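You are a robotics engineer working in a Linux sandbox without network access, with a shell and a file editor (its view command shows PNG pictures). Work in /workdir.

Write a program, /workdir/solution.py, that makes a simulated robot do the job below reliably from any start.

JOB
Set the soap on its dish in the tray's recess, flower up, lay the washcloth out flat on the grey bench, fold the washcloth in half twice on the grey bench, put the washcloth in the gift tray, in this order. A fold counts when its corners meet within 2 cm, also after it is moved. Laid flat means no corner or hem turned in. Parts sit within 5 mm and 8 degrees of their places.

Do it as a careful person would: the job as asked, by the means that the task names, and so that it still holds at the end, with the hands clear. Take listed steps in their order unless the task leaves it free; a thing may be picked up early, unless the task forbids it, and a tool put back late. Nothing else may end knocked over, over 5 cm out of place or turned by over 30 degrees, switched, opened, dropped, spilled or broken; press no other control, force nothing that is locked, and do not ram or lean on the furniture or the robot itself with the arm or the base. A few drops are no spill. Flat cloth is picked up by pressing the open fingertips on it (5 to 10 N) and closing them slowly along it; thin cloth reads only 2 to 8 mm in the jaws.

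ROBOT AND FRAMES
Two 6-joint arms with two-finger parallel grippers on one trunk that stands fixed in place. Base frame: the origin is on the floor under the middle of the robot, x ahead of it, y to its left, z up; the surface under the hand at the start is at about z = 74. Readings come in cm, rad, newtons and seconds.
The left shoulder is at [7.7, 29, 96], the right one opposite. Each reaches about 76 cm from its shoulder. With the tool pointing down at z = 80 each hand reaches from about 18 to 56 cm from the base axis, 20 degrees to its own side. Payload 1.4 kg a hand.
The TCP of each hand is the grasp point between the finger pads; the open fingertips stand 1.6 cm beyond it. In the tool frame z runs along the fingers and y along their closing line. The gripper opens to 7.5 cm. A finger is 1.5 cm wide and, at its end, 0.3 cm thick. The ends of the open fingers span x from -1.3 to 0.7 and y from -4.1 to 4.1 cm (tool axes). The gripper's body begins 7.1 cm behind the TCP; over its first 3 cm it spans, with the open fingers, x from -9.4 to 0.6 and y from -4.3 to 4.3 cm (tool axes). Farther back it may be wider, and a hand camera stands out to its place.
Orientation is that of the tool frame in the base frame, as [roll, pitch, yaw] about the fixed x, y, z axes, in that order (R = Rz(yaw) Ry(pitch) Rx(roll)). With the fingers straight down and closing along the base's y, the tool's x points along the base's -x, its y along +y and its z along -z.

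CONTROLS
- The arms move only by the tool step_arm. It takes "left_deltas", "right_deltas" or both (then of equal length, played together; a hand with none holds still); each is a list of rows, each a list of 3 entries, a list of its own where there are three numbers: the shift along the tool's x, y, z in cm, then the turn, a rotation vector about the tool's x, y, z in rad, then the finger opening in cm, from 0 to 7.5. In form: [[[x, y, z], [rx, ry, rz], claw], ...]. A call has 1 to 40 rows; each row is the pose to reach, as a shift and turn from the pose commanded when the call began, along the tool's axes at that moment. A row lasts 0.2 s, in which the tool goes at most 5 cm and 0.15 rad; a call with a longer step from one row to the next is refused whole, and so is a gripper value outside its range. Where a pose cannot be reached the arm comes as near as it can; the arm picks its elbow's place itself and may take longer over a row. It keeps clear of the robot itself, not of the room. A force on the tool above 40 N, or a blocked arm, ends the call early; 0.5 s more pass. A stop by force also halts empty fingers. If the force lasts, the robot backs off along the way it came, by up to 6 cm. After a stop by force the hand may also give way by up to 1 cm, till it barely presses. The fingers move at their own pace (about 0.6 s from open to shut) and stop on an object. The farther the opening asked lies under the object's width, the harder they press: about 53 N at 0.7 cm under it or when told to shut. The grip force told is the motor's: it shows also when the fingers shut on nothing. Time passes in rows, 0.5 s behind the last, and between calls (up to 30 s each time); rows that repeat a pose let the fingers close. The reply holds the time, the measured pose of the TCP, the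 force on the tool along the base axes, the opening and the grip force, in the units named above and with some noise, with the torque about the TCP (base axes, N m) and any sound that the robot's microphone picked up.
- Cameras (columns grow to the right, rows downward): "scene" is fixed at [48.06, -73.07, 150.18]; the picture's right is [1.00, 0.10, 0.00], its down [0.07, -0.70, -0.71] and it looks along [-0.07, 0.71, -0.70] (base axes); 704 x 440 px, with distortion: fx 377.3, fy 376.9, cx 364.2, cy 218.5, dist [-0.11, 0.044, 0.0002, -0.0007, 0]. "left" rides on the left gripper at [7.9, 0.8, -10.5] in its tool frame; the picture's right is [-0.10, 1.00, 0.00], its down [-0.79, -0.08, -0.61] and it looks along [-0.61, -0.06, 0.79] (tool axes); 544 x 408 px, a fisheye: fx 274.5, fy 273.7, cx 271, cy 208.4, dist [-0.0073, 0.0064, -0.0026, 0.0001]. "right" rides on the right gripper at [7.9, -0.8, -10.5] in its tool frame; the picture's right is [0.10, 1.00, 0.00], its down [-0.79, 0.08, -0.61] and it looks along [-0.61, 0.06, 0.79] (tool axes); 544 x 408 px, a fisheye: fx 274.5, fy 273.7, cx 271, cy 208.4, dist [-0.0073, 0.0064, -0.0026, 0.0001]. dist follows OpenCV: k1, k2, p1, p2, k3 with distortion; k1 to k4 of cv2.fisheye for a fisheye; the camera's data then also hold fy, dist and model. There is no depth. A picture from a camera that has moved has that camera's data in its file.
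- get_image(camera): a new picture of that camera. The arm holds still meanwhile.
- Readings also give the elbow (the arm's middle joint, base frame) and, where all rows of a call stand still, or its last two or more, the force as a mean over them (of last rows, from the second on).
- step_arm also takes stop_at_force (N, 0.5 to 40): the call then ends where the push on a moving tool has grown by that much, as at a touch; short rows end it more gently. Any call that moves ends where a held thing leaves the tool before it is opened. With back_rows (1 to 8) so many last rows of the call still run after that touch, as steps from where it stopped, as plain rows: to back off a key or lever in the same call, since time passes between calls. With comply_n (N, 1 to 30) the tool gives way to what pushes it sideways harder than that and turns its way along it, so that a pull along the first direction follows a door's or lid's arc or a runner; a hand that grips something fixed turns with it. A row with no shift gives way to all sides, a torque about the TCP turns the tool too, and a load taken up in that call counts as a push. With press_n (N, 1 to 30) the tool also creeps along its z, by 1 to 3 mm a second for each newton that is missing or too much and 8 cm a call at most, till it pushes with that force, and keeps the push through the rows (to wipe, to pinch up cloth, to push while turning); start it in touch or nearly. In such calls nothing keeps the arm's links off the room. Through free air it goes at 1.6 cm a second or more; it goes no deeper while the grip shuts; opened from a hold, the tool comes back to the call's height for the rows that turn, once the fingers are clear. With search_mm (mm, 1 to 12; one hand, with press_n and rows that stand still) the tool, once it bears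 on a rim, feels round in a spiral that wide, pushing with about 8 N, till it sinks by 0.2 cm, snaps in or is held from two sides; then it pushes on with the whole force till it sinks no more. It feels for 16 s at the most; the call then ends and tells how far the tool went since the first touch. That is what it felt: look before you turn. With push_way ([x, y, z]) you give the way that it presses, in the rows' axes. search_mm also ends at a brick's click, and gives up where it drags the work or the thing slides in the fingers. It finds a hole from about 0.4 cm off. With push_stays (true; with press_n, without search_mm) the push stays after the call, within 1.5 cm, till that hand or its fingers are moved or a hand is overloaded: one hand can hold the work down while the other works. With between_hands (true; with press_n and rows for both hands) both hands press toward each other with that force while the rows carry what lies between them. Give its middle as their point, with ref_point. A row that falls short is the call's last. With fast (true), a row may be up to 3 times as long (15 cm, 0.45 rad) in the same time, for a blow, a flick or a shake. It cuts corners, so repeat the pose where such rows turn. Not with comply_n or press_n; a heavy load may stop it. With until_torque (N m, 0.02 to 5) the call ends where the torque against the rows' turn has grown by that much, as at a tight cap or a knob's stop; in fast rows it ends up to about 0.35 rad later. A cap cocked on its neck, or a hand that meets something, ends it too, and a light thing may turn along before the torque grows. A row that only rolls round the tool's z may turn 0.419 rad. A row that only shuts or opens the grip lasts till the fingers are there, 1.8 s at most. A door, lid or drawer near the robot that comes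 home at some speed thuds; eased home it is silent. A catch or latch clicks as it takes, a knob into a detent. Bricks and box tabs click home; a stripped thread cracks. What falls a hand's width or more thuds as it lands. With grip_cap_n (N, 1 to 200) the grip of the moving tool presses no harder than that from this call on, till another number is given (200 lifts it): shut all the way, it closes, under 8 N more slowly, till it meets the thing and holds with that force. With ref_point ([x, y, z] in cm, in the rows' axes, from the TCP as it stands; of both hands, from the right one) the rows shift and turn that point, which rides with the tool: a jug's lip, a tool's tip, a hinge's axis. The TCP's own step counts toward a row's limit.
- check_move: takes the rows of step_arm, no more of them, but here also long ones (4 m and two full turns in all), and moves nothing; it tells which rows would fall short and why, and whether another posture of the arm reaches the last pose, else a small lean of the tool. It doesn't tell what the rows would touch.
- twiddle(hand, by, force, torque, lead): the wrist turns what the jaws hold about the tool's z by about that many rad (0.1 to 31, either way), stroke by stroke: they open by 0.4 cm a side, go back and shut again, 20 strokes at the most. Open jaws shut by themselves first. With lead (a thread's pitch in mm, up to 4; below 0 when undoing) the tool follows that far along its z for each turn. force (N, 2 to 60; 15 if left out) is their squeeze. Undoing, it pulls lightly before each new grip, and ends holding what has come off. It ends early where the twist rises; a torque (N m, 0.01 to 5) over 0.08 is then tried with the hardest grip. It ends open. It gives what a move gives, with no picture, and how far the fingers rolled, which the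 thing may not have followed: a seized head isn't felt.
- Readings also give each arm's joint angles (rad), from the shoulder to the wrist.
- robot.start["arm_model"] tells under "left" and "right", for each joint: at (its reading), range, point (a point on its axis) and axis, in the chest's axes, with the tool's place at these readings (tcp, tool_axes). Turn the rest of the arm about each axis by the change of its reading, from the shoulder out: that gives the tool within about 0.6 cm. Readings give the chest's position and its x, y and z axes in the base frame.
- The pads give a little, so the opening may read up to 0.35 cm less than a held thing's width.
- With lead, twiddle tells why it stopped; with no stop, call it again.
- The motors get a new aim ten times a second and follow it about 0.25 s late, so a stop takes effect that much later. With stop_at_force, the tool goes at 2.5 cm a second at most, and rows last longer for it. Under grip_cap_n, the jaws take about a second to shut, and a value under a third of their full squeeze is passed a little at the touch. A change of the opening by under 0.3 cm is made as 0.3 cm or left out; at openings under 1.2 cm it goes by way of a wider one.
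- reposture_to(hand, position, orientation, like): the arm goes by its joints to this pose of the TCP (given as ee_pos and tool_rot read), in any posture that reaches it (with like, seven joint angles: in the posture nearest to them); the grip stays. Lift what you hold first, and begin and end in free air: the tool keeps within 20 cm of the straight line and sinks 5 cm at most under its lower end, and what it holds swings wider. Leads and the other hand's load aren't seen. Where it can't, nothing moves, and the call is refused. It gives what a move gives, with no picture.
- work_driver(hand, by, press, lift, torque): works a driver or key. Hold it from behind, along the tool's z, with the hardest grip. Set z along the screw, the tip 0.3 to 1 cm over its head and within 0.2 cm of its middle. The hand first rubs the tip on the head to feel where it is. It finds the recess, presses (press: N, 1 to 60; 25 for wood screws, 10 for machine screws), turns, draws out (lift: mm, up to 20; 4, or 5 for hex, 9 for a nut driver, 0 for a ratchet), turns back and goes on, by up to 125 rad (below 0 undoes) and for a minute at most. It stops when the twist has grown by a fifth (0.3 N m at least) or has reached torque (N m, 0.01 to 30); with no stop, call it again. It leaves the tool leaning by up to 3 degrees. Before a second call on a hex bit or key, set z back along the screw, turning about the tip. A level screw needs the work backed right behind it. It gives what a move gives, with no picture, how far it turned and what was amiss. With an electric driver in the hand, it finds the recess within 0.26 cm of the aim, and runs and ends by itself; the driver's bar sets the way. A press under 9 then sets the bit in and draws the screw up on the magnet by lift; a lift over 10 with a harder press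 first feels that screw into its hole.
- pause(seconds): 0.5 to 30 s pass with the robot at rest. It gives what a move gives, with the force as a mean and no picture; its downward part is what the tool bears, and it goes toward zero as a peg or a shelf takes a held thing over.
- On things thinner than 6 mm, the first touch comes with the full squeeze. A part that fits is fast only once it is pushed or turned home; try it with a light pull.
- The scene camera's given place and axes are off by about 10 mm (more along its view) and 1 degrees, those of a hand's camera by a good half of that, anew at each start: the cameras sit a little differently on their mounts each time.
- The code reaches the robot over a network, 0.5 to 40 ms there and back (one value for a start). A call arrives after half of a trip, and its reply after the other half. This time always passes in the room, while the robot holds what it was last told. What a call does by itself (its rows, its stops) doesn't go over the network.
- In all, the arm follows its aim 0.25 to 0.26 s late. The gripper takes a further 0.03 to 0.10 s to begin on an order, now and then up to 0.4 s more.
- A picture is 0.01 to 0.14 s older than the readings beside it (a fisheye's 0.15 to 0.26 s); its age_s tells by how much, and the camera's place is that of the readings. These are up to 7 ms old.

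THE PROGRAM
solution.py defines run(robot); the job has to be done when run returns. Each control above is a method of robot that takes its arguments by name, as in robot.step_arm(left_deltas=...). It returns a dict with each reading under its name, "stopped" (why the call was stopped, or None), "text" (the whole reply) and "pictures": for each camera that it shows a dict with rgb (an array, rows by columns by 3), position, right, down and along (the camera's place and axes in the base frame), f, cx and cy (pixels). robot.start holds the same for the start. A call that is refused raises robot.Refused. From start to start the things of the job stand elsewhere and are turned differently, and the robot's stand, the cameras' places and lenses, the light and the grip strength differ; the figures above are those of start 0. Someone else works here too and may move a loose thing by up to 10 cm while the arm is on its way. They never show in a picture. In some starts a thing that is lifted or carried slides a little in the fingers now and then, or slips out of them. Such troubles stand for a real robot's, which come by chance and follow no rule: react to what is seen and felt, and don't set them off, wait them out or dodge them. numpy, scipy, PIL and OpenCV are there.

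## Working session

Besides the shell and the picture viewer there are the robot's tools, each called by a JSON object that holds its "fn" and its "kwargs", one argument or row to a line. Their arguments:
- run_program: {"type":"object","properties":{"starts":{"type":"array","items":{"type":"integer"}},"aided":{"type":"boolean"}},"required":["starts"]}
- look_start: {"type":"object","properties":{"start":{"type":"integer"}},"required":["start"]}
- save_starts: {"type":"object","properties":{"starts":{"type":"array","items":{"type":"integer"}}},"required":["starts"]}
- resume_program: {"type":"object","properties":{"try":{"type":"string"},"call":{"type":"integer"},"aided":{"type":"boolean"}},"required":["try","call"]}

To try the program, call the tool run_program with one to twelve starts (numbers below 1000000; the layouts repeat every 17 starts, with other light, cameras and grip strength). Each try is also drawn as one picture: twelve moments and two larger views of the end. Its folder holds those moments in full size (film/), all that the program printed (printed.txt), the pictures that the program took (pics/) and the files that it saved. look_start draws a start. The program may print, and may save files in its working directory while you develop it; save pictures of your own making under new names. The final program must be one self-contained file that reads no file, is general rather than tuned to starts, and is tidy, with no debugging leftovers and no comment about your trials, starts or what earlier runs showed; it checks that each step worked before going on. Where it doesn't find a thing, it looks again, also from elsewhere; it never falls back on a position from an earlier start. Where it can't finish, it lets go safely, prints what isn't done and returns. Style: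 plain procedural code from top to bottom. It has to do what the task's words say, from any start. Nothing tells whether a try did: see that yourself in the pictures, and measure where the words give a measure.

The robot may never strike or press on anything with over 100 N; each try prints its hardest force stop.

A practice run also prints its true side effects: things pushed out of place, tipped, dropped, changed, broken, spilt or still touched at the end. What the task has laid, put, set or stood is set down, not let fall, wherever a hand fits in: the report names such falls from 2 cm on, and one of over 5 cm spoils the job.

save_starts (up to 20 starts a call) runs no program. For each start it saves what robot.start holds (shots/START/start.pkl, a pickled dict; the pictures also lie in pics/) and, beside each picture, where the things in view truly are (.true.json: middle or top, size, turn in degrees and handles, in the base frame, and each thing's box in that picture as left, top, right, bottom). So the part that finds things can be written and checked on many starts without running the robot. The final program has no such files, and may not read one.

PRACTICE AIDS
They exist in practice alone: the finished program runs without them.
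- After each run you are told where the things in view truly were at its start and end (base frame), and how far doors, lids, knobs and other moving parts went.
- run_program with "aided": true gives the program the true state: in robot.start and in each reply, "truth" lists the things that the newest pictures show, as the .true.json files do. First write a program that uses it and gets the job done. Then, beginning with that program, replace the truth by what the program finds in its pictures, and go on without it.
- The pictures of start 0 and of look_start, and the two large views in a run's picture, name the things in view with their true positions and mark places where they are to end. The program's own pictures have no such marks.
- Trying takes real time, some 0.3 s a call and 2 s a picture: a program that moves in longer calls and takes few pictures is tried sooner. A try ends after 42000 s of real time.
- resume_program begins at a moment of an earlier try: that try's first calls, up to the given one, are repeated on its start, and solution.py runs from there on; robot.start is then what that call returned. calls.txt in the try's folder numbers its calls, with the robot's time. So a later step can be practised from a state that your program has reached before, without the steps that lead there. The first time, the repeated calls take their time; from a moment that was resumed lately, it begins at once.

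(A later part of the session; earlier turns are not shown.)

```bash
cd /workdir; cat dev/d8.py
```

```text
def own(): return np.array(truth('washcloth')['own_corners'])
def rel(ahead):
    C = own()[DEV['order']]; return np.c_[(C[1:, :2] - C[0, :2]) @ np.c_[ahead, -across(ahead)], C[1:, 2] - C[0, 2]].round(1).tolist()
def spread_xy():
    C = own()[:, :2]; return round(length(C[:, None] - C).max(), 2)
_fold1 = fold_in_half
def fold_in_half(corners, *a):
    C = own(); near = np.argsort(C[:, 0])[:2]; far = np.argsort(C[:, 0])[2:]
    Cc, B = near[np.argsort(C[near, 1])]; D, A = far[np.argsort(C[far, 1])]; DEV['order'] = [A, B, Cc, D]
    r = _fold1(corners, *a); C = own()[DEV['order']]; print('FOLD1', (C[1] - C[0]).round(1), (C[2] - C[3]).round(1))
    return r
_lay = lay_in_tray
def lay_in_tray(corners, *a):
    print('FOLDED', rel(sheet_axes(corners)[0]), 'spread', spread_xy())
    try: _lay(corners, *a)
    finally:
        m = on_tray(COMPARTMENT); print('INTRAY', rel(towards(m[3])), 'spread', spread_xy(), 'at', ((np.array(truth('washcloth')['centre'][:2]) - m[:2]) @ yawed(m[3])[:2, :2]).round(1), 'top', truth('washcloth')['top_z'])
```

```bash
cd /workdir; cat src/10_head.py src/60_cloth.py src/70_spread.py
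```

```text
"""Packs a gift tray: dish into the recess, soap onto the dish, washcloth spread, folded twice, laid in.

Lengths are in cm, angles of poses in degrees. A pose is [x, y, z, yaw, pitch, roll, opening] of the
point between the fingertips; yaw 0 closes along the base's y, pitch leans the tips forward.
"""
import cv2
import numpy as np
from scipy.ndimage import gaussian_filter1d, map_coordinates
from scipy.optimize import least_squares
from scipy.spatial.transform import Rotation

HANDS = ("left", "right")
SIDE = {"left": 1.0, "right": -1.0}
UP = np.array([0.0, 0.0, 1.0])
OPEN = 7.5
BENCH_Z = 74.0

# The arm's links and the joint ranges that plans keep to (azimuth, shoulder, elbow, three of the wrist).
SHOULDER_OUT, UPPER_ARM, FOREARM, ELBOW_BEND = 2.0, 26.4, 25.224, 0.2402
WRIST_LINK, TOOL_ASIDE, TOOL_LENGTH = 7.4, 4.4, 16.63
JOINT_LOW = np.array([-2.0, -1.40, 0.75, -1.48, -1.40, -2.0])
JOINT_HIGH = np.array([2.0, 1.95, 2.90, 1.48, 1.40, 2.0])
HOME_JOINTS = np.array([0.0, 0.75, 1.55, 0.84, 0.0, 0.0])
FINGERTIP = np.array([0.45, 0.0, 1.6])
FINGERTIP_SPAN = 7.84

# The gripper's outermost points from its fingertips, and the robot's cross-beam that they must keep off.
CAMERA = np.array([7.5, 0.0, -12.1])
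GRIPPER = np.array([CAMERA, [0.2, 4.3, -8.7], [0.2, -4.3, -8.7], [-9.8, 4.3, -8.7], [-9.8, -4.3, -8.7]])
BEAM_FRONT, BEAM_TOP = 18.7, 86.2
REST = {"left": [21.0, 32.0, 94.0, 0.0], "right": [20.0, -40.0, 92.0, -35.0]}

# The things' sizes; places in the tray are given in its own axes, from the middle of its foot.
TRAY_SIZE = np.array([29.6, 21.2, 3.4])
BOARD_SIZE = np.array([22.0, 11.0, 0.9])
RECESS = np.array([-10.35, 0.0, 2.9])
COMPARTMENT, COMPARTMENT_SIDE, DIVIDER_AT = np.array([4.2, 0.0, 0.6]), 19.6, -5.8
DISH_SIZE = np.array([5.6, 8.6, 2.5])
DISH_SLATS, DISH_BAR = 1.9, 1.1
SOAP_RADIUS, SOAP_HEIGHT = 2.5, 2.4
CLOTH_SIDE, CLOTH_LAYER = 29.3, 0.28

state = {}
arms = {}
world = {}


class GiveUp(Exception):
    """A step could not be done."""


class Mishap(Exception):
    """A step did not come out as meant and has to be begun anew."""


# ---------------------------------------------------------------- seeing the cloth

CLOTH_Z = BENCH_Z + CLOTH_LAYER
OUTLINE_STEP = 0.25


def cloth_shape(views, z=CLOTH_Z):
    """The cloth's silhouette on a level: its middle, area and outline, and where that outline is truly seen."""
    layers = np.array([mapped(view, "cloth", z) for view in views])
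    known = np.isfinite(layers).sum(0)
    mask = (np.nansum(layers, 0) > 0.55 * known) & (known > 0) & (MAP[..., 0] > world["front"] - 4)
    mask = cv2.morphologyEx(mask.astype(np.uint8), cv2.MORPH_CLOSE, np.ones((3, 3), np.uint8))
    count, labels, stats, _ = cv2.connectedComponentsWithStats(mask)
    if count < 2 or stats[1:, cv2.CC_STAT_AREA].max() * MAP_CELL ** 2 < 25:
        return None
    mask = labels == 1 + stats[1:, cv2.CC_STAT_AREA].argmax()
    contour = max(cv2.findContours(mask.astype(np.uint8), cv2.RETR_EXTERNAL, cv2.CHAIN_APPROX_NONE)[0], key=len)[:, 0]
    points = gaussian_filter1d(MAP[contour[:, 1], contour[:, 0]], 1.5, axis=0, mode="wrap")
    way = np.r_[0, np.cumsum(length(np.diff(points, axis=0)))]
    points = np.array([np.interp(np.arange(0, way[-1], OUTLINE_STEP), way, column) for column in points.T]).T
    area = cv2.contourArea(points.astype(np.float32), oriented=True)
    points = points if area > 0 else points[::-1]
    tangents = unit(np.roll(points, -2, 0) - np.roll(points, 2, 0))
    points = points + MAP_CELL / 2 * tangents @ [[0, -1], [1, 0]]
    return {"points": points, "tangents": tangents, "seen": on_map(distance_to(known == 0), points) > 0.6,
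            "middle": MAP[mask].mean(0), "area": abs(area), "mask": mask}


def seen_shape(views, z=CLOTH_Z):
    shape = cloth_shape(views, z)
    if shape is None:
        raise Mishap("the washcloth is not where it was expected")
    return shape


def bends(shape, reach=4.0):
    """At each point of the outline: the angle it makes, the way inward, and how crooked its two edges are."""
    points, steps = shape["points"], int(reach / OUTLINE_STEP)
    edges, crooked, seen = [], 0.0, shape["seen"].copy()
    for sense in (-1, 1):
        near, far = np.roll(points, 3 * sense, 0), np.roll(points, steps * sense, 0)
        edges.append(unit(far - near))
        for i in range(steps):
            off = np.roll(points, i * sense, 0) - near
            crooked = np.maximum(crooked, np.abs(off[:, 0] * edges[-1][:, 1] - off[:, 1] * edges[-1][:, 0]))
            seen &= np.roll(shape["seen"], i * sense)
    angles = (heading(edges[1].T) - heading(edges[0].T)) % 360
    return angles, unit(edges[0] + edges[1]), np.where(seen, crooked, 9.0)


def farthest(shape, way):
    return shape["points"][np.argmax(shape["points"] @ way)]


def fit_corner(shape, corner, ways, span=7.0):
    """Fits the two edges that leave a corner about along these ways. Gives corner and ways, or None."""
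    for reach in (2.5, 1.0, 0.5):
        lines = []
        for way in ways:
            along, off = (shape["points"] - corner) @ way, (shape["points"] - corner) @ across(way)
            near = (shape["seen"] & (along > 1.2) & (along < span) & (np.abs(off) < reach + 0.1 * along)
                    & (np.abs(shape["tangents"] @ way) > 0.8))
            if near.sum() < 8:
                return None
            slope, shift = np.polyfit(along[near], off[near], 1)
            lines.append((corner + shift * across(way), unit(way + np.clip(slope, -0.35, 0.35) * across(way))))
        (first, first_way), (second, second_way) = lines
        corner = first + first_way * np.linalg.lstsq(np.c_[first_way, -second_way], second - first, rcond=None)[0][0]
    return corner, first_way, second_way


def fit_sheet(shape):
    """The four corners of a silhouette that is about a rectangle: near left, near right, far right, far left."""
    turn = cv2.minAreaRect(shape["points"].astype(np.float32))[2]
    ahead = towards(wrap(turn, 90))
    corners = []
    for forth, aside in ((-1, 1), (-1, -1), (1, -1), (1, 1)):
        ways = -forth * ahead, -aside * across(ahead)
        tip = farthest(shape, -ways[0] - ways[1])
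        fit = fit_corner(shape, tip, ways)
        corners.append(tip if fit is None or length(fit[0] - tip) > 3 else fit[0])
    return np.array(corners)


def sheet_axes(corners):
    """The way ahead and the way to the left along a sheet's edges."""
    ahead = corners[2] + corners[3] - corners[0] - corners[1]
    left = corners[0] + corners[3] - corners[1] - corners[2]
    ahead = unit(ahead - across(left))
    return ahead, across(ahead)


def sheet_faults(shape, corners):
    """A sheet's sides (left, near, right, far), and how far its silhouette strays from their outline."""
    outline = corners.astype(np.float32)
    strays = [abs(cv2.pointPolygonTest(outline, tuple(point), True)) for point in shape["points"][shape["seen"]]]
    blunt = max(length(shape["points"] - corner).min() for corner in corners)
    return length(corners - np.roll(corners, 1, 0)), max(strays), blunt


def look_down(place, z=CLOTH_Z):
    """Looks at the bench about a place with both hands' cameras, and gives the cloth's silhouette."""
    x, y = np.clip(place[0] - 7, 26, 52), np.clip(place[1], -22, 18)
    low = {hand: raised(aim_of(hand), 86 - aim_of(hand)[2]) for hand in HANDS if aim_of(hand)[2] < 85}
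    if low:
        move_both(low)
    move_both({hand: pose_at([x, y + 14 * SIDE[hand]], 102, 0, opening=OPEN) for hand in HANDS})
    return cloth_shape([look(hand) for hand in HANDS], z)


def measure_sheet(place, z=CLOTH_Z):
    """The corners, sides and faults of the cloth, which lies about at a place."""
    shape = look_down(place, z)
    if shape is None:
        raise Mishap("the washcloth is not where it was laid")
    corners = fit_sheet(shape)
    return (corners, *sheet_faults(shape, corners))


def find_cloth():
    """The cloth's silhouette, wherever it lies."""
    park(*HANDS)
    shape = cloth_shape([check_boxes()], BENCH_Z + 1.5)
    for place in ([] if shape is None else [shape["middle"]]) + [(45, 0), (45, -25), (58, 10)]:
        shape = look_down(place)
        if shape is not None and length(shape["middle"] - place) > 8:
            shape = look_down(shape["middle"])
        if shape is not None:
            return shape
    raise GiveUp("the washcloth was not found")


def find_lane():
    """The y of the middle and of the right side of the bare strip between the tray and the board."""
    near = (world["front"] + 2 < MAP[..., 0]) & (MAP[..., 0] < max(world["front"] + 34, 57))
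    right = MAP[near & (beyond_box(MAP, world["tray"], TRAY_SIZE) < 0), 1].max(initial=-40)
    board = np.zeros_like(near) if world["board"] is None else beyond_box(MAP, world["board"], BOARD_SIZE) < 0
    left = MAP[near & board & (MAP[..., 1] > right), 1].min(initial=right + 42)
    return max((left + right) / 2 + 0.5, right + CLOTH_SIDE / 2 + 2.5), right

# ---------------------------------------------------------------- taking hold of the cloth

AHEAD, LEFT = np.array([1.0, 0.0]), np.array([0.0, 1.0])
CLOTH_GRIP = 45
HEM_DEPTH, HEM_ASIDE, HEM_PITCH = 3.3, 1.3, 24
TIP_DEPTH = 3.6
LEAST_OPENING = {1: 0.12, 2: 0.52, 4: 0.9}


def holds_cloth(hand):
    return opening_of(hand) > LEAST_OPENING[1]


def pinch(hand, place, yaw, opening):
    """Presses the open fingertips on the cloth and closes them along it. Tells whether they hold it."""
    level = level_under("cloth", np.asarray(place)) + CLOTH_LAYER
    poses = (pitched(hand, pose_at(place, level + 1.0, yaw + turn, opening=opening), most=46)
             for turn in (0, 15, -15, 30, -30, 45, -45))
    pose = next((pose for pose in poses if pose is not None), None)
    if pose is None or travel(hand, raised(pose, 3), height=level + 8) or not settle(hand, pose, 0.25, tries=2):
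        return False
    openings = [opening] * 8 + list(np.arange(opening - 0.4, 1.4, -0.4)) + [0] * 4
    press(hand, 8, [opened(aim_of(hand), gap) for gap in openings], grip_cap_n=CLOTH_GRIP)
    lift_off(hand, 2.0)
    return holds_cloth(hand)


def scoop(hand, edge, inward, yaw, pitch, layers, depth):
    """One fingertip pins the cloth, the other pushes its edge up against it. Tells whether they hold it."""
    thickness = CLOTH_LAYER * layers - 0.08
    pinned = edge + depth * inward
    sense = np.sign(inward @ across(towards(yaw)))

    def closed_to(opening):
        roll = np.degrees(np.arcsin(min(thickness / np.clip(opening, 1.5, depth), 0.35)))
        return pose_at(pinned - inward * opening / 2, BENCH_Z + 1.0 + thickness / 2, yaw, pitch, sense * roll, opening)

    openings = np.arange(depth + 1.3, 1.2, -0.4)
    for opening in openings[[0, -1]]:
        pose = pitched(hand, closed_to(opening))
        if pose is None:
            return False
        pitch = pose[4]
    first = closed_to(openings[0])
    if not settle(hand, first, within=0.2, tries=2):
        return False
    slack = aim_of(hand) - first
    rows = [first] * 8 + [closed_to(opening) for opening in openings[1:]] + [opened(closed_to(0.4 * layers), 0)] * 3
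    press(hand, 8, [row + slack for row in rows], grip_cap_n=CLOTH_GRIP)
    lift_off(hand, 2.0)
    return opening_of(hand) > LEAST_OPENING[layers]


def camera_over(hand, place, yaws, z=BENCH_Z + 7.5):
    """The most upright pose, at this height and one of these yaws, that has the hand's camera over a place."""
    out = towards(outward(hand, place))
    best = (np.inf, None)
    for yaw in yaws:
        for beyond in np.arange(-10.0, 8.0):
            pose = pose_at(place + beyond * out - (tool_axes(yaw, 0, 0) @ CAMERA)[:2], z, yaw, opening=OPEN)
            lean = needed_lean(hand, pose)
            if lean is not None and clear_of_beam(pose, 0.5):
                miss = length(pose[:2] + (leant_axes(hand, pose, lean) @ CAMERA)[:2] - place) + abs(lean) / 10
                best = min(best, (miss, pose), key=lambda pair: pair[0])
    if best[1] is None:
        raise Mishap("the washcloth lies too far off")
    return best[1]


def sight_from_outside(hand, corner, ways):
    """Fits a corner of several layers in a view from outside, where the upper ones do not hide the lowest."""
    for _ in range(3):
        pose = camera_over(hand, corner - 4.0 * ways[0] - 2.5 * ways[1], -SIDE[hand] * np.arange(90, 136, 15))
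        travel(hand, pose, height=pose[2] + 3 * (length(aim_of(hand)[:2] - pose[:2]) > 8))
        shape = seen_shape([look(hand)], CLOTH_Z + 0.1)
        tip = farthest(shape, -ways[0] - ways[1])
        fit = fit_corner(shape, corner if length(tip - corner) < 2.5 else tip, ways)
        if fit is not None and length(fit[0] - corner) < 3.0:
            return fit
        corner = tip
    raise Mishap("the washcloth's corner is not seen")


def take_edge(hand, corner, inward, sideways, aside, yaw, pitch=0.0, layers=1, depth=HEM_DEPTH):
    """Takes the cloth by an edge, so far aside from its corner, after a close look at that corner."""
    def hover():
        above = pose_at(corner + 1.5 * inward + aside * sideways, BENCH_Z + 7, yaw, pitch, opening=OPEN)
        travel(hand, above, height=BENCH_Z + 7)

    for _ in range(3):
        if layers > 1:
            fit = sight_from_outside(hand, corner, (inward, sideways))
            hover()
        else:
            hover()
            fit = fit_corner(seen_shape([look(hand)], BENCH_Z + 0.2), corner, (inward, sideways))
        corner, edge_way = (corner, sideways) if fit is None else (fit[0], fit[2])
        if scoop(hand, corner + aside * edge_way, inward, yaw, pitch, layers, depth):
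            return
        let_go({hand: -inward})
    raise Mishap(f"the {hand} hand did not get hold of the washcloth's edge")


def pat(hand, corner, inward, level):
    """Presses a corner, which springs up when it is let go, flat with the fingertips."""
    place = corner + 3.5 * inward
    yaw = reached_yaw(hand, place, heading(inward) + 90)
    if yaw is not None:
        pose = pitched(hand, pose_at(place, BENCH_Z + 1.2, yaw, opening=2.5))
        travel(hand, raised(pose, level + 2.2 - pose[2]), height=level + 6)
        press(hand, 8, [aim_of(hand)] * 14)
        lift_off(hand, 6.0, step=1.5)


def carry(paths, step=3.0):
    """Takes the hands that hold the cloth through these poses; a second time if an arm fell short."""
    for _ in range(2):
        rows = {hand: [] for hand in paths}
        for leg in zip(*[zip([aim_of(hand)] + goals, goals) for hand, goals in paths.items()]):
            count = max(len(line(start, goal, step)) for start, goal in leg)
            for hand, (start, goal) in zip(paths, leg):
                rows[hand] += list(np.linspace(start, goal, count + 1)[1:])
        stop = play(rows)
        if not all(holds_cloth(hand) for hand in paths):
            raise Mishap("the washcloth slipped from the fingers")
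        if stop is None:
            return
        if "out of reach" not in stop:
            break
    raise Mishap(f"a move with the washcloth ended early: {stop}")


def arrive(goals):
    """Works off what the joints' friction has left of the way to these poses."""
    misses = {hand: goal[:3] - true_tool(hand)[0] for hand, goal in goals.items()}
    if 0.15 < max(length(miss) for miss in misses.values()) < 2.5:
        move_both({hand: shifted(aim_of(hand), 0.8 * miss) for hand, miss in misses.items()})


def let_go(ways, opening=7.0):
    """Opens the hands, each giving way to the side on which the held hem is to fall, and rises."""
    play({hand: [opened(shifted(aim_of(hand), way * gap / 2), gap) for gap in np.linspace(0, opening, 5)[1:]]
          + [opened(shifted(aim_of(hand), way * opening / 2), opening)] * 2 for hand, way in ways.items()})
    move_both({hand: raised(aim_of(hand), 7) for hand in ways}, step=2.0)


def abreast(stations, middle, width, turns):
    """Poses for both hands, side by side at each x and z, with their own yaw and pitch."""
    return {hand: [pose_at([x, middle + SIDE[hand] * width / 2], z, *turns[hand]) for x, z in stations]
            for hand in HANDS}


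# ---------------------------------------------------------------- laying the cloth out flat

def likely_corners(shape, hint, missed):
    """Points of the cloth's outline with their ways inward, those most like a corner first."""
    angles, inward, crooked = bends(shape)
    points = shape["points"]
    reach = length(points - arms["right"]["base"][:2])
    merit = length(points - shape["middle"]) / 5 - np.abs(angles - 88) / 20 - np.minimum(crooked, 1.0) / 0.3
    merit -= reach / 12 + np.maximum(reach - 55, 0) / 2 + np.maximum(world["front"] - points[:, 0], 0)
    merit -= sum(length(points - tip) < 3 for tip in missed) * 1.5
    if hint is not None:
        merit += 6 * ramp(length(points - hint), 4.0, 1.0)
    return [(points[i], inward[i] if 45 < angles[i] < 150 else unit(shape["middle"] - points[i]))
            for i in np.argsort(-merit)]


def reached_yaw(hand, place, yaw):
    """This yaw or the opposite one, whichever the hand reaches a place on the bench with, or None."""
    out = outward(hand, place)
    yaws = out + np.array(sorted(wrap(yaw - out + np.array([0, 180])), key=abs))
    return next((yaw for yaw in yaws if pitched(hand, pose_at(place, BENCH_Z + 1.2, yaw)) is not None), None)


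def take_a_corner(hint=None, lies_open=False):
    """The right hand takes the likeliest corner. Gives the yaws for trailing the cloth and for spreading it.

    With the first, the cloth's upper face looks to the left; with the second, it hangs ahead and to the left.
    """
    missed = []
    for attempt in range(6):
        shape = find_cloth()
        park("left")
        for tip, way in likely_corners(shape, hint, missed):
            beside = tip - 1.5 * way
            clear = beyond_box(beside, world["tray"], TRAY_SIZE) > 2 and beside[0] > world["front"] + 1.5
            yaw = reached_yaw("right", tip + 1.5 * way, heading(way) + 90)
            if clear and yaw is not None and (lies_open or attempt > 1):
                travel("right", pose_at(tip + 1.5 * way, BENCH_Z + 7, yaw, opening=OPEN))
                held, yaws = scoop("right", tip, way, yaw, 0.0, 1, TIP_DEPTH), (-10.0, -45.0)
                break
            place = tip + (2.3 + 0.3 * attempt) * way
            yaw = reached_yaw("right", place, heading(way))
            if yaw is not None:
                held = pinch("right", place, yaw, 3.5 + 0.5 * attempt)
                yaws = (75.0, 45.0) if towards(yaw) @ way > 0 else (-65.0, -55.0)
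                break
        else:
            break
        if held:
            if beyond_box(tip, world["tray"], TRAY_SIZE) < 0:
                high = raised(aim_of("right"), 30)
                carry({"right": [high, shifted(high, 22 * LEFT)]})
            return yaws
        missed.append(tip)
        let_go({"right": 0 * way})
    raise Mishap("no corner of the washcloth could be taken")


def sight_trail(place):
    """Looks at the trailing cloth with the left hand's camera. Gives its silhouette and its tip."""
    for _ in range(2):
        travel("left", pose_at(place - 6 * AHEAD, 99, -10, opening=OPEN))
        shape = seen_shape([look("left")])
        at = np.argmax(shape["points"] @ LEFT)
        place = shape["points"][at] - 2 * AHEAD
        if np.roll(shape["seen"], 12 - at)[:25].all():
            break
    return shape, shape["points"][at]


def trail_out(middle, yaw):
    """Hangs the cloth from the right hand and drags it along the bench. Gives its silhouette and its length."""
    start = np.array([max(world["front"] + 15, 42), min(middle + 18, 19)])
    stations = [(start - way * LEFT, z) for way, z in ((14, 95), *[(0, 116)] * 5, (4, 113), (40, 88), (44, 86))]
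    carry({"right": [pose_at(place, z, max(yaw, outward("right", place) - 105)) for place, z in stations]})
    shape, tip = sight_trail(start - 5 * LEFT)
    trail = length(tip - stations[-1][0])
    print(f"the cloth trails {trail:.1f} cm")
    return shape, trail


def take_lowest_corner(middle, trail):
    """What hangs lowest is a corner: trailed the other way, it comes to lie before the right hand, which takes it."""
    park("left")
    top = min(BENCH_Z + max(trail, 18.0) + 7, 116)
    stations = ((-11, 116), *[(-13, top)] * 5, (3, top - 12), (14, top - 20), (14, 77))
    carry({"right": [pose_at([max(world["front"] + 13, 40), middle + y], z, 20) for y, z in stations]})
    let_go({"right": 0 * LEFT}, 4.0)
    return take_a_corner(farthest(find_cloth(), -LEFT), lies_open=True)


def take_beside_tip(shape):
    """The left hand takes the trailing cloth on its far edge, a hand's width from the tip. Tells whether it did."""
    for attempt in range(3):
        points = shape["points"]
        at = np.argmax(points @ LEFT) - int((7.0 - attempt) / OUTLINE_STEP)
        inward = across(unit(points[(at + 6) % len(points)] - points[at - 6]))
        place = points[at] + 1.5 * inward
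        yaw = min(wrap(heading(inward) - 20, 180) + 20, outward("left", place) + 100)
        if pinch("left", place, yaw, 4.0 + attempt):
            return True
        let_go({"left": 0 * inward})
        shape = sight_trail(place)[0]
    return False


def take_neighbouring_corner(middle, yaw):
    """Drags the cloth down doubled askew, which frees a corner next to the held one, and takes that.

    Gives the distance between the two corners, or None where no corner came free.
    """
    middle, end = max(middle, -6.0), np.clip(world["front"] + 29, 57, 59)
    turns = {"left": (0, 0), "right": (yaw + 5, 0)}
    carry(abreast([(42, 101)], middle, 28.5, turns))
    carry(abreast([(26, 102)] * 4 + [(29, 99), (end - 6, 80), (end, 76.5)], middle, 30.5, turns))
    let_go({"left": 0 * LEFT}, 3.0)
    move("left", pose_at([end - 19, middle + 4], 96, -20, opening=OPEN))
    shape, held = seen_shape([look("left")]), true_tool("right")[0][:2]
    angles, _, crooked = bends(shape)
    span = length(shape["points"] - held)
    best = np.argmin(shape["points"][:, 0] / 3 + np.abs(angles - 90) / 20 + np.minimum(crooked, 1.0) / 0.25
                     + np.abs(span - 26.5) / 2)
    print(f"the next corner makes {angles[best]:.0f} degrees, {span[best]:.1f} cm from the held one")
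    if not (55 < angles[best] < 130 and 20 < span[best] < 30):
        return None
    corner = shape["points"][best]
    to_held = unit(held - corner)
    yaw = heading(to_held)
    pitch = next((pitch for pitch in (24, 16, 8) if clear_of_beam(pose_at(corner, BENCH_Z + 1, yaw, pitch), 1.5)), 0)
    take_edge("left", corner, across(to_held), to_held, HEM_ASIDE, yaw, pitch)
    return span[best]


def take_two_corners(middle):
    """Gets two neighbouring corners into the hands. Gives the right hand's yaw and the corners' distance."""
    yaws = take_a_corner(world.pop("corner", None))
    for _ in range(5):
        shape, trail = trail_out(middle, yaws[0])
        if trail > 31.0 and take_beside_tip(shape):
            span = take_neighbouring_corner(middle, yaws[1])
            if span is not None:
                return yaws[1], span
        yaws = take_lowest_corner(middle, trail)
    raise Mishap("two neighbouring corners of the washcloth were not found")


def lay_toward_robot(middle, width, turns):
    """Lifts the cloth by two neighbouring corners, brushes its hem back and lays it down. Gives its middle."""
    end = max(world["front"] + 3.5, 26) + HEM_DEPTH + 0.5
    start = max(np.mean([aim_of(hand)[0] for hand in HANDS]), end + 10)
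    carry(abreast([(start, 100), (end + 30, 104), (end + 32, 104)] + [(end + 32, 104)] * 6, middle, width - 0.5, turns))
    carry(abreast([(end + 31, 100), (end + 24, 97.5), (end + 3, 77.5), (end, 75.4)], middle, width, turns), step=2.2)
    let_go({hand: -AHEAD * (turns[hand][1] == HEM_PITCH) for hand in HANDS}, 6.0)
    world["corner"] = np.array([end - HEM_DEPTH, middle + CLOTH_SIDE / 2])
    return world["corner"] + CLOTH_SIDE / 2 * (AHEAD - LEFT)


def take_near_corners(corners):
    ahead, left = sheet_axes(corners)
    for hand, corner in zip(HANDS, corners):
        take_edge(hand, corner, ahead, -SIDE[hand] * left, HEM_ASIDE, heading(ahead) - 90 * SIDE[hand], HEM_PITCH)


def lay_flat():
    """Lays the cloth out flat between tray and board, from however it lies. Gives its corners."""
    check_boxes()
    middle = find_lane()[0]
    yaw, span = take_two_corners(middle)
    by_hems = {hand: (-90 * SIDE[hand], HEM_PITCH) for hand in HANDS}
    place = lay_toward_robot(middle, min(span + 0.5, 25.0), dict(by_hems, right=(yaw, 14 * (yaw > 0))))
    shortest = 14.5
    for attempt in range(5):
        corners, sides, strays, blunt = measure_sheet(place)
        print(f"laid out with sides {sides.round(1)}, straying {strays:.1f} cm, blunt by {blunt:.1f} cm")
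        if attempt > 0 and sides.min() > CLOTH_SIDE - 0.45 - 0.25 * attempt and strays < 1.3 and blunt < 1.2:
            return corners
        if attempt == 4 or sides[1] < 21 or sides.min() < min(shortest + 1.5, CLOTH_SIDE - 3):
            break
        shortest = sides.min()
        take_near_corners(corners)
        apart = length(true_tool("left")[0] - true_tool("right")[0])
        place = lay_toward_robot(middle, min(CLOTH_SIDE - 2 * HEM_ASIDE + 0.3, apart + 3.5), by_hems)
    raise Mishap("the washcloth did not come to lie flat")


def uncover(thing):
    """Lifts the cloth off a thing that may lie under it and puts it down clear of that."""
    hidden = find_cloth()["middle"]
    yaw = take_a_corner()[1]
    carry({"right": [pose_at([max(world["front"] + 12, 40), find_lane()[0] - 4], z, yaw) for z in (98, 117)]})
    view = look("scene")
    found = spot_thing(view, thing)
    room = np.min([length(MAP - (hidden if found is None else found[:2])) - 6, MAP[..., 0] - world["front"],
                   beyond_box(MAP, world["tray"], TRAY_SIZE)], 0)
    if world["board"] is not None:
        room = np.minimum(room, beyond_box(MAP, world["board"], BOARD_SIZE) + 2)
    reach = length(MAP - arms["right"]["base"][:2])
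    pile = MAP.reshape(-1, 2)[np.argmax(room - np.maximum(reach - 60, 0) - 50 * (MAP[..., 1] < world["tray"][1]))]
    ends = [pile + 11 * towards(outward("right", pile) + turn) for turn in range(90, 271, 15)]
    end = max(ends, key=lambda end: on_map(room, [end])[0])
    carry({"right": [pose_at(pile, 117, yaw), pose_at(pile, 87, yaw), pose_at(end, BENCH_Z + 2, yaw)]})
    let_go({"right": 0 * end}, 4.0)
    world["corner"] = end + 1.5 * unit(end - pile)
```

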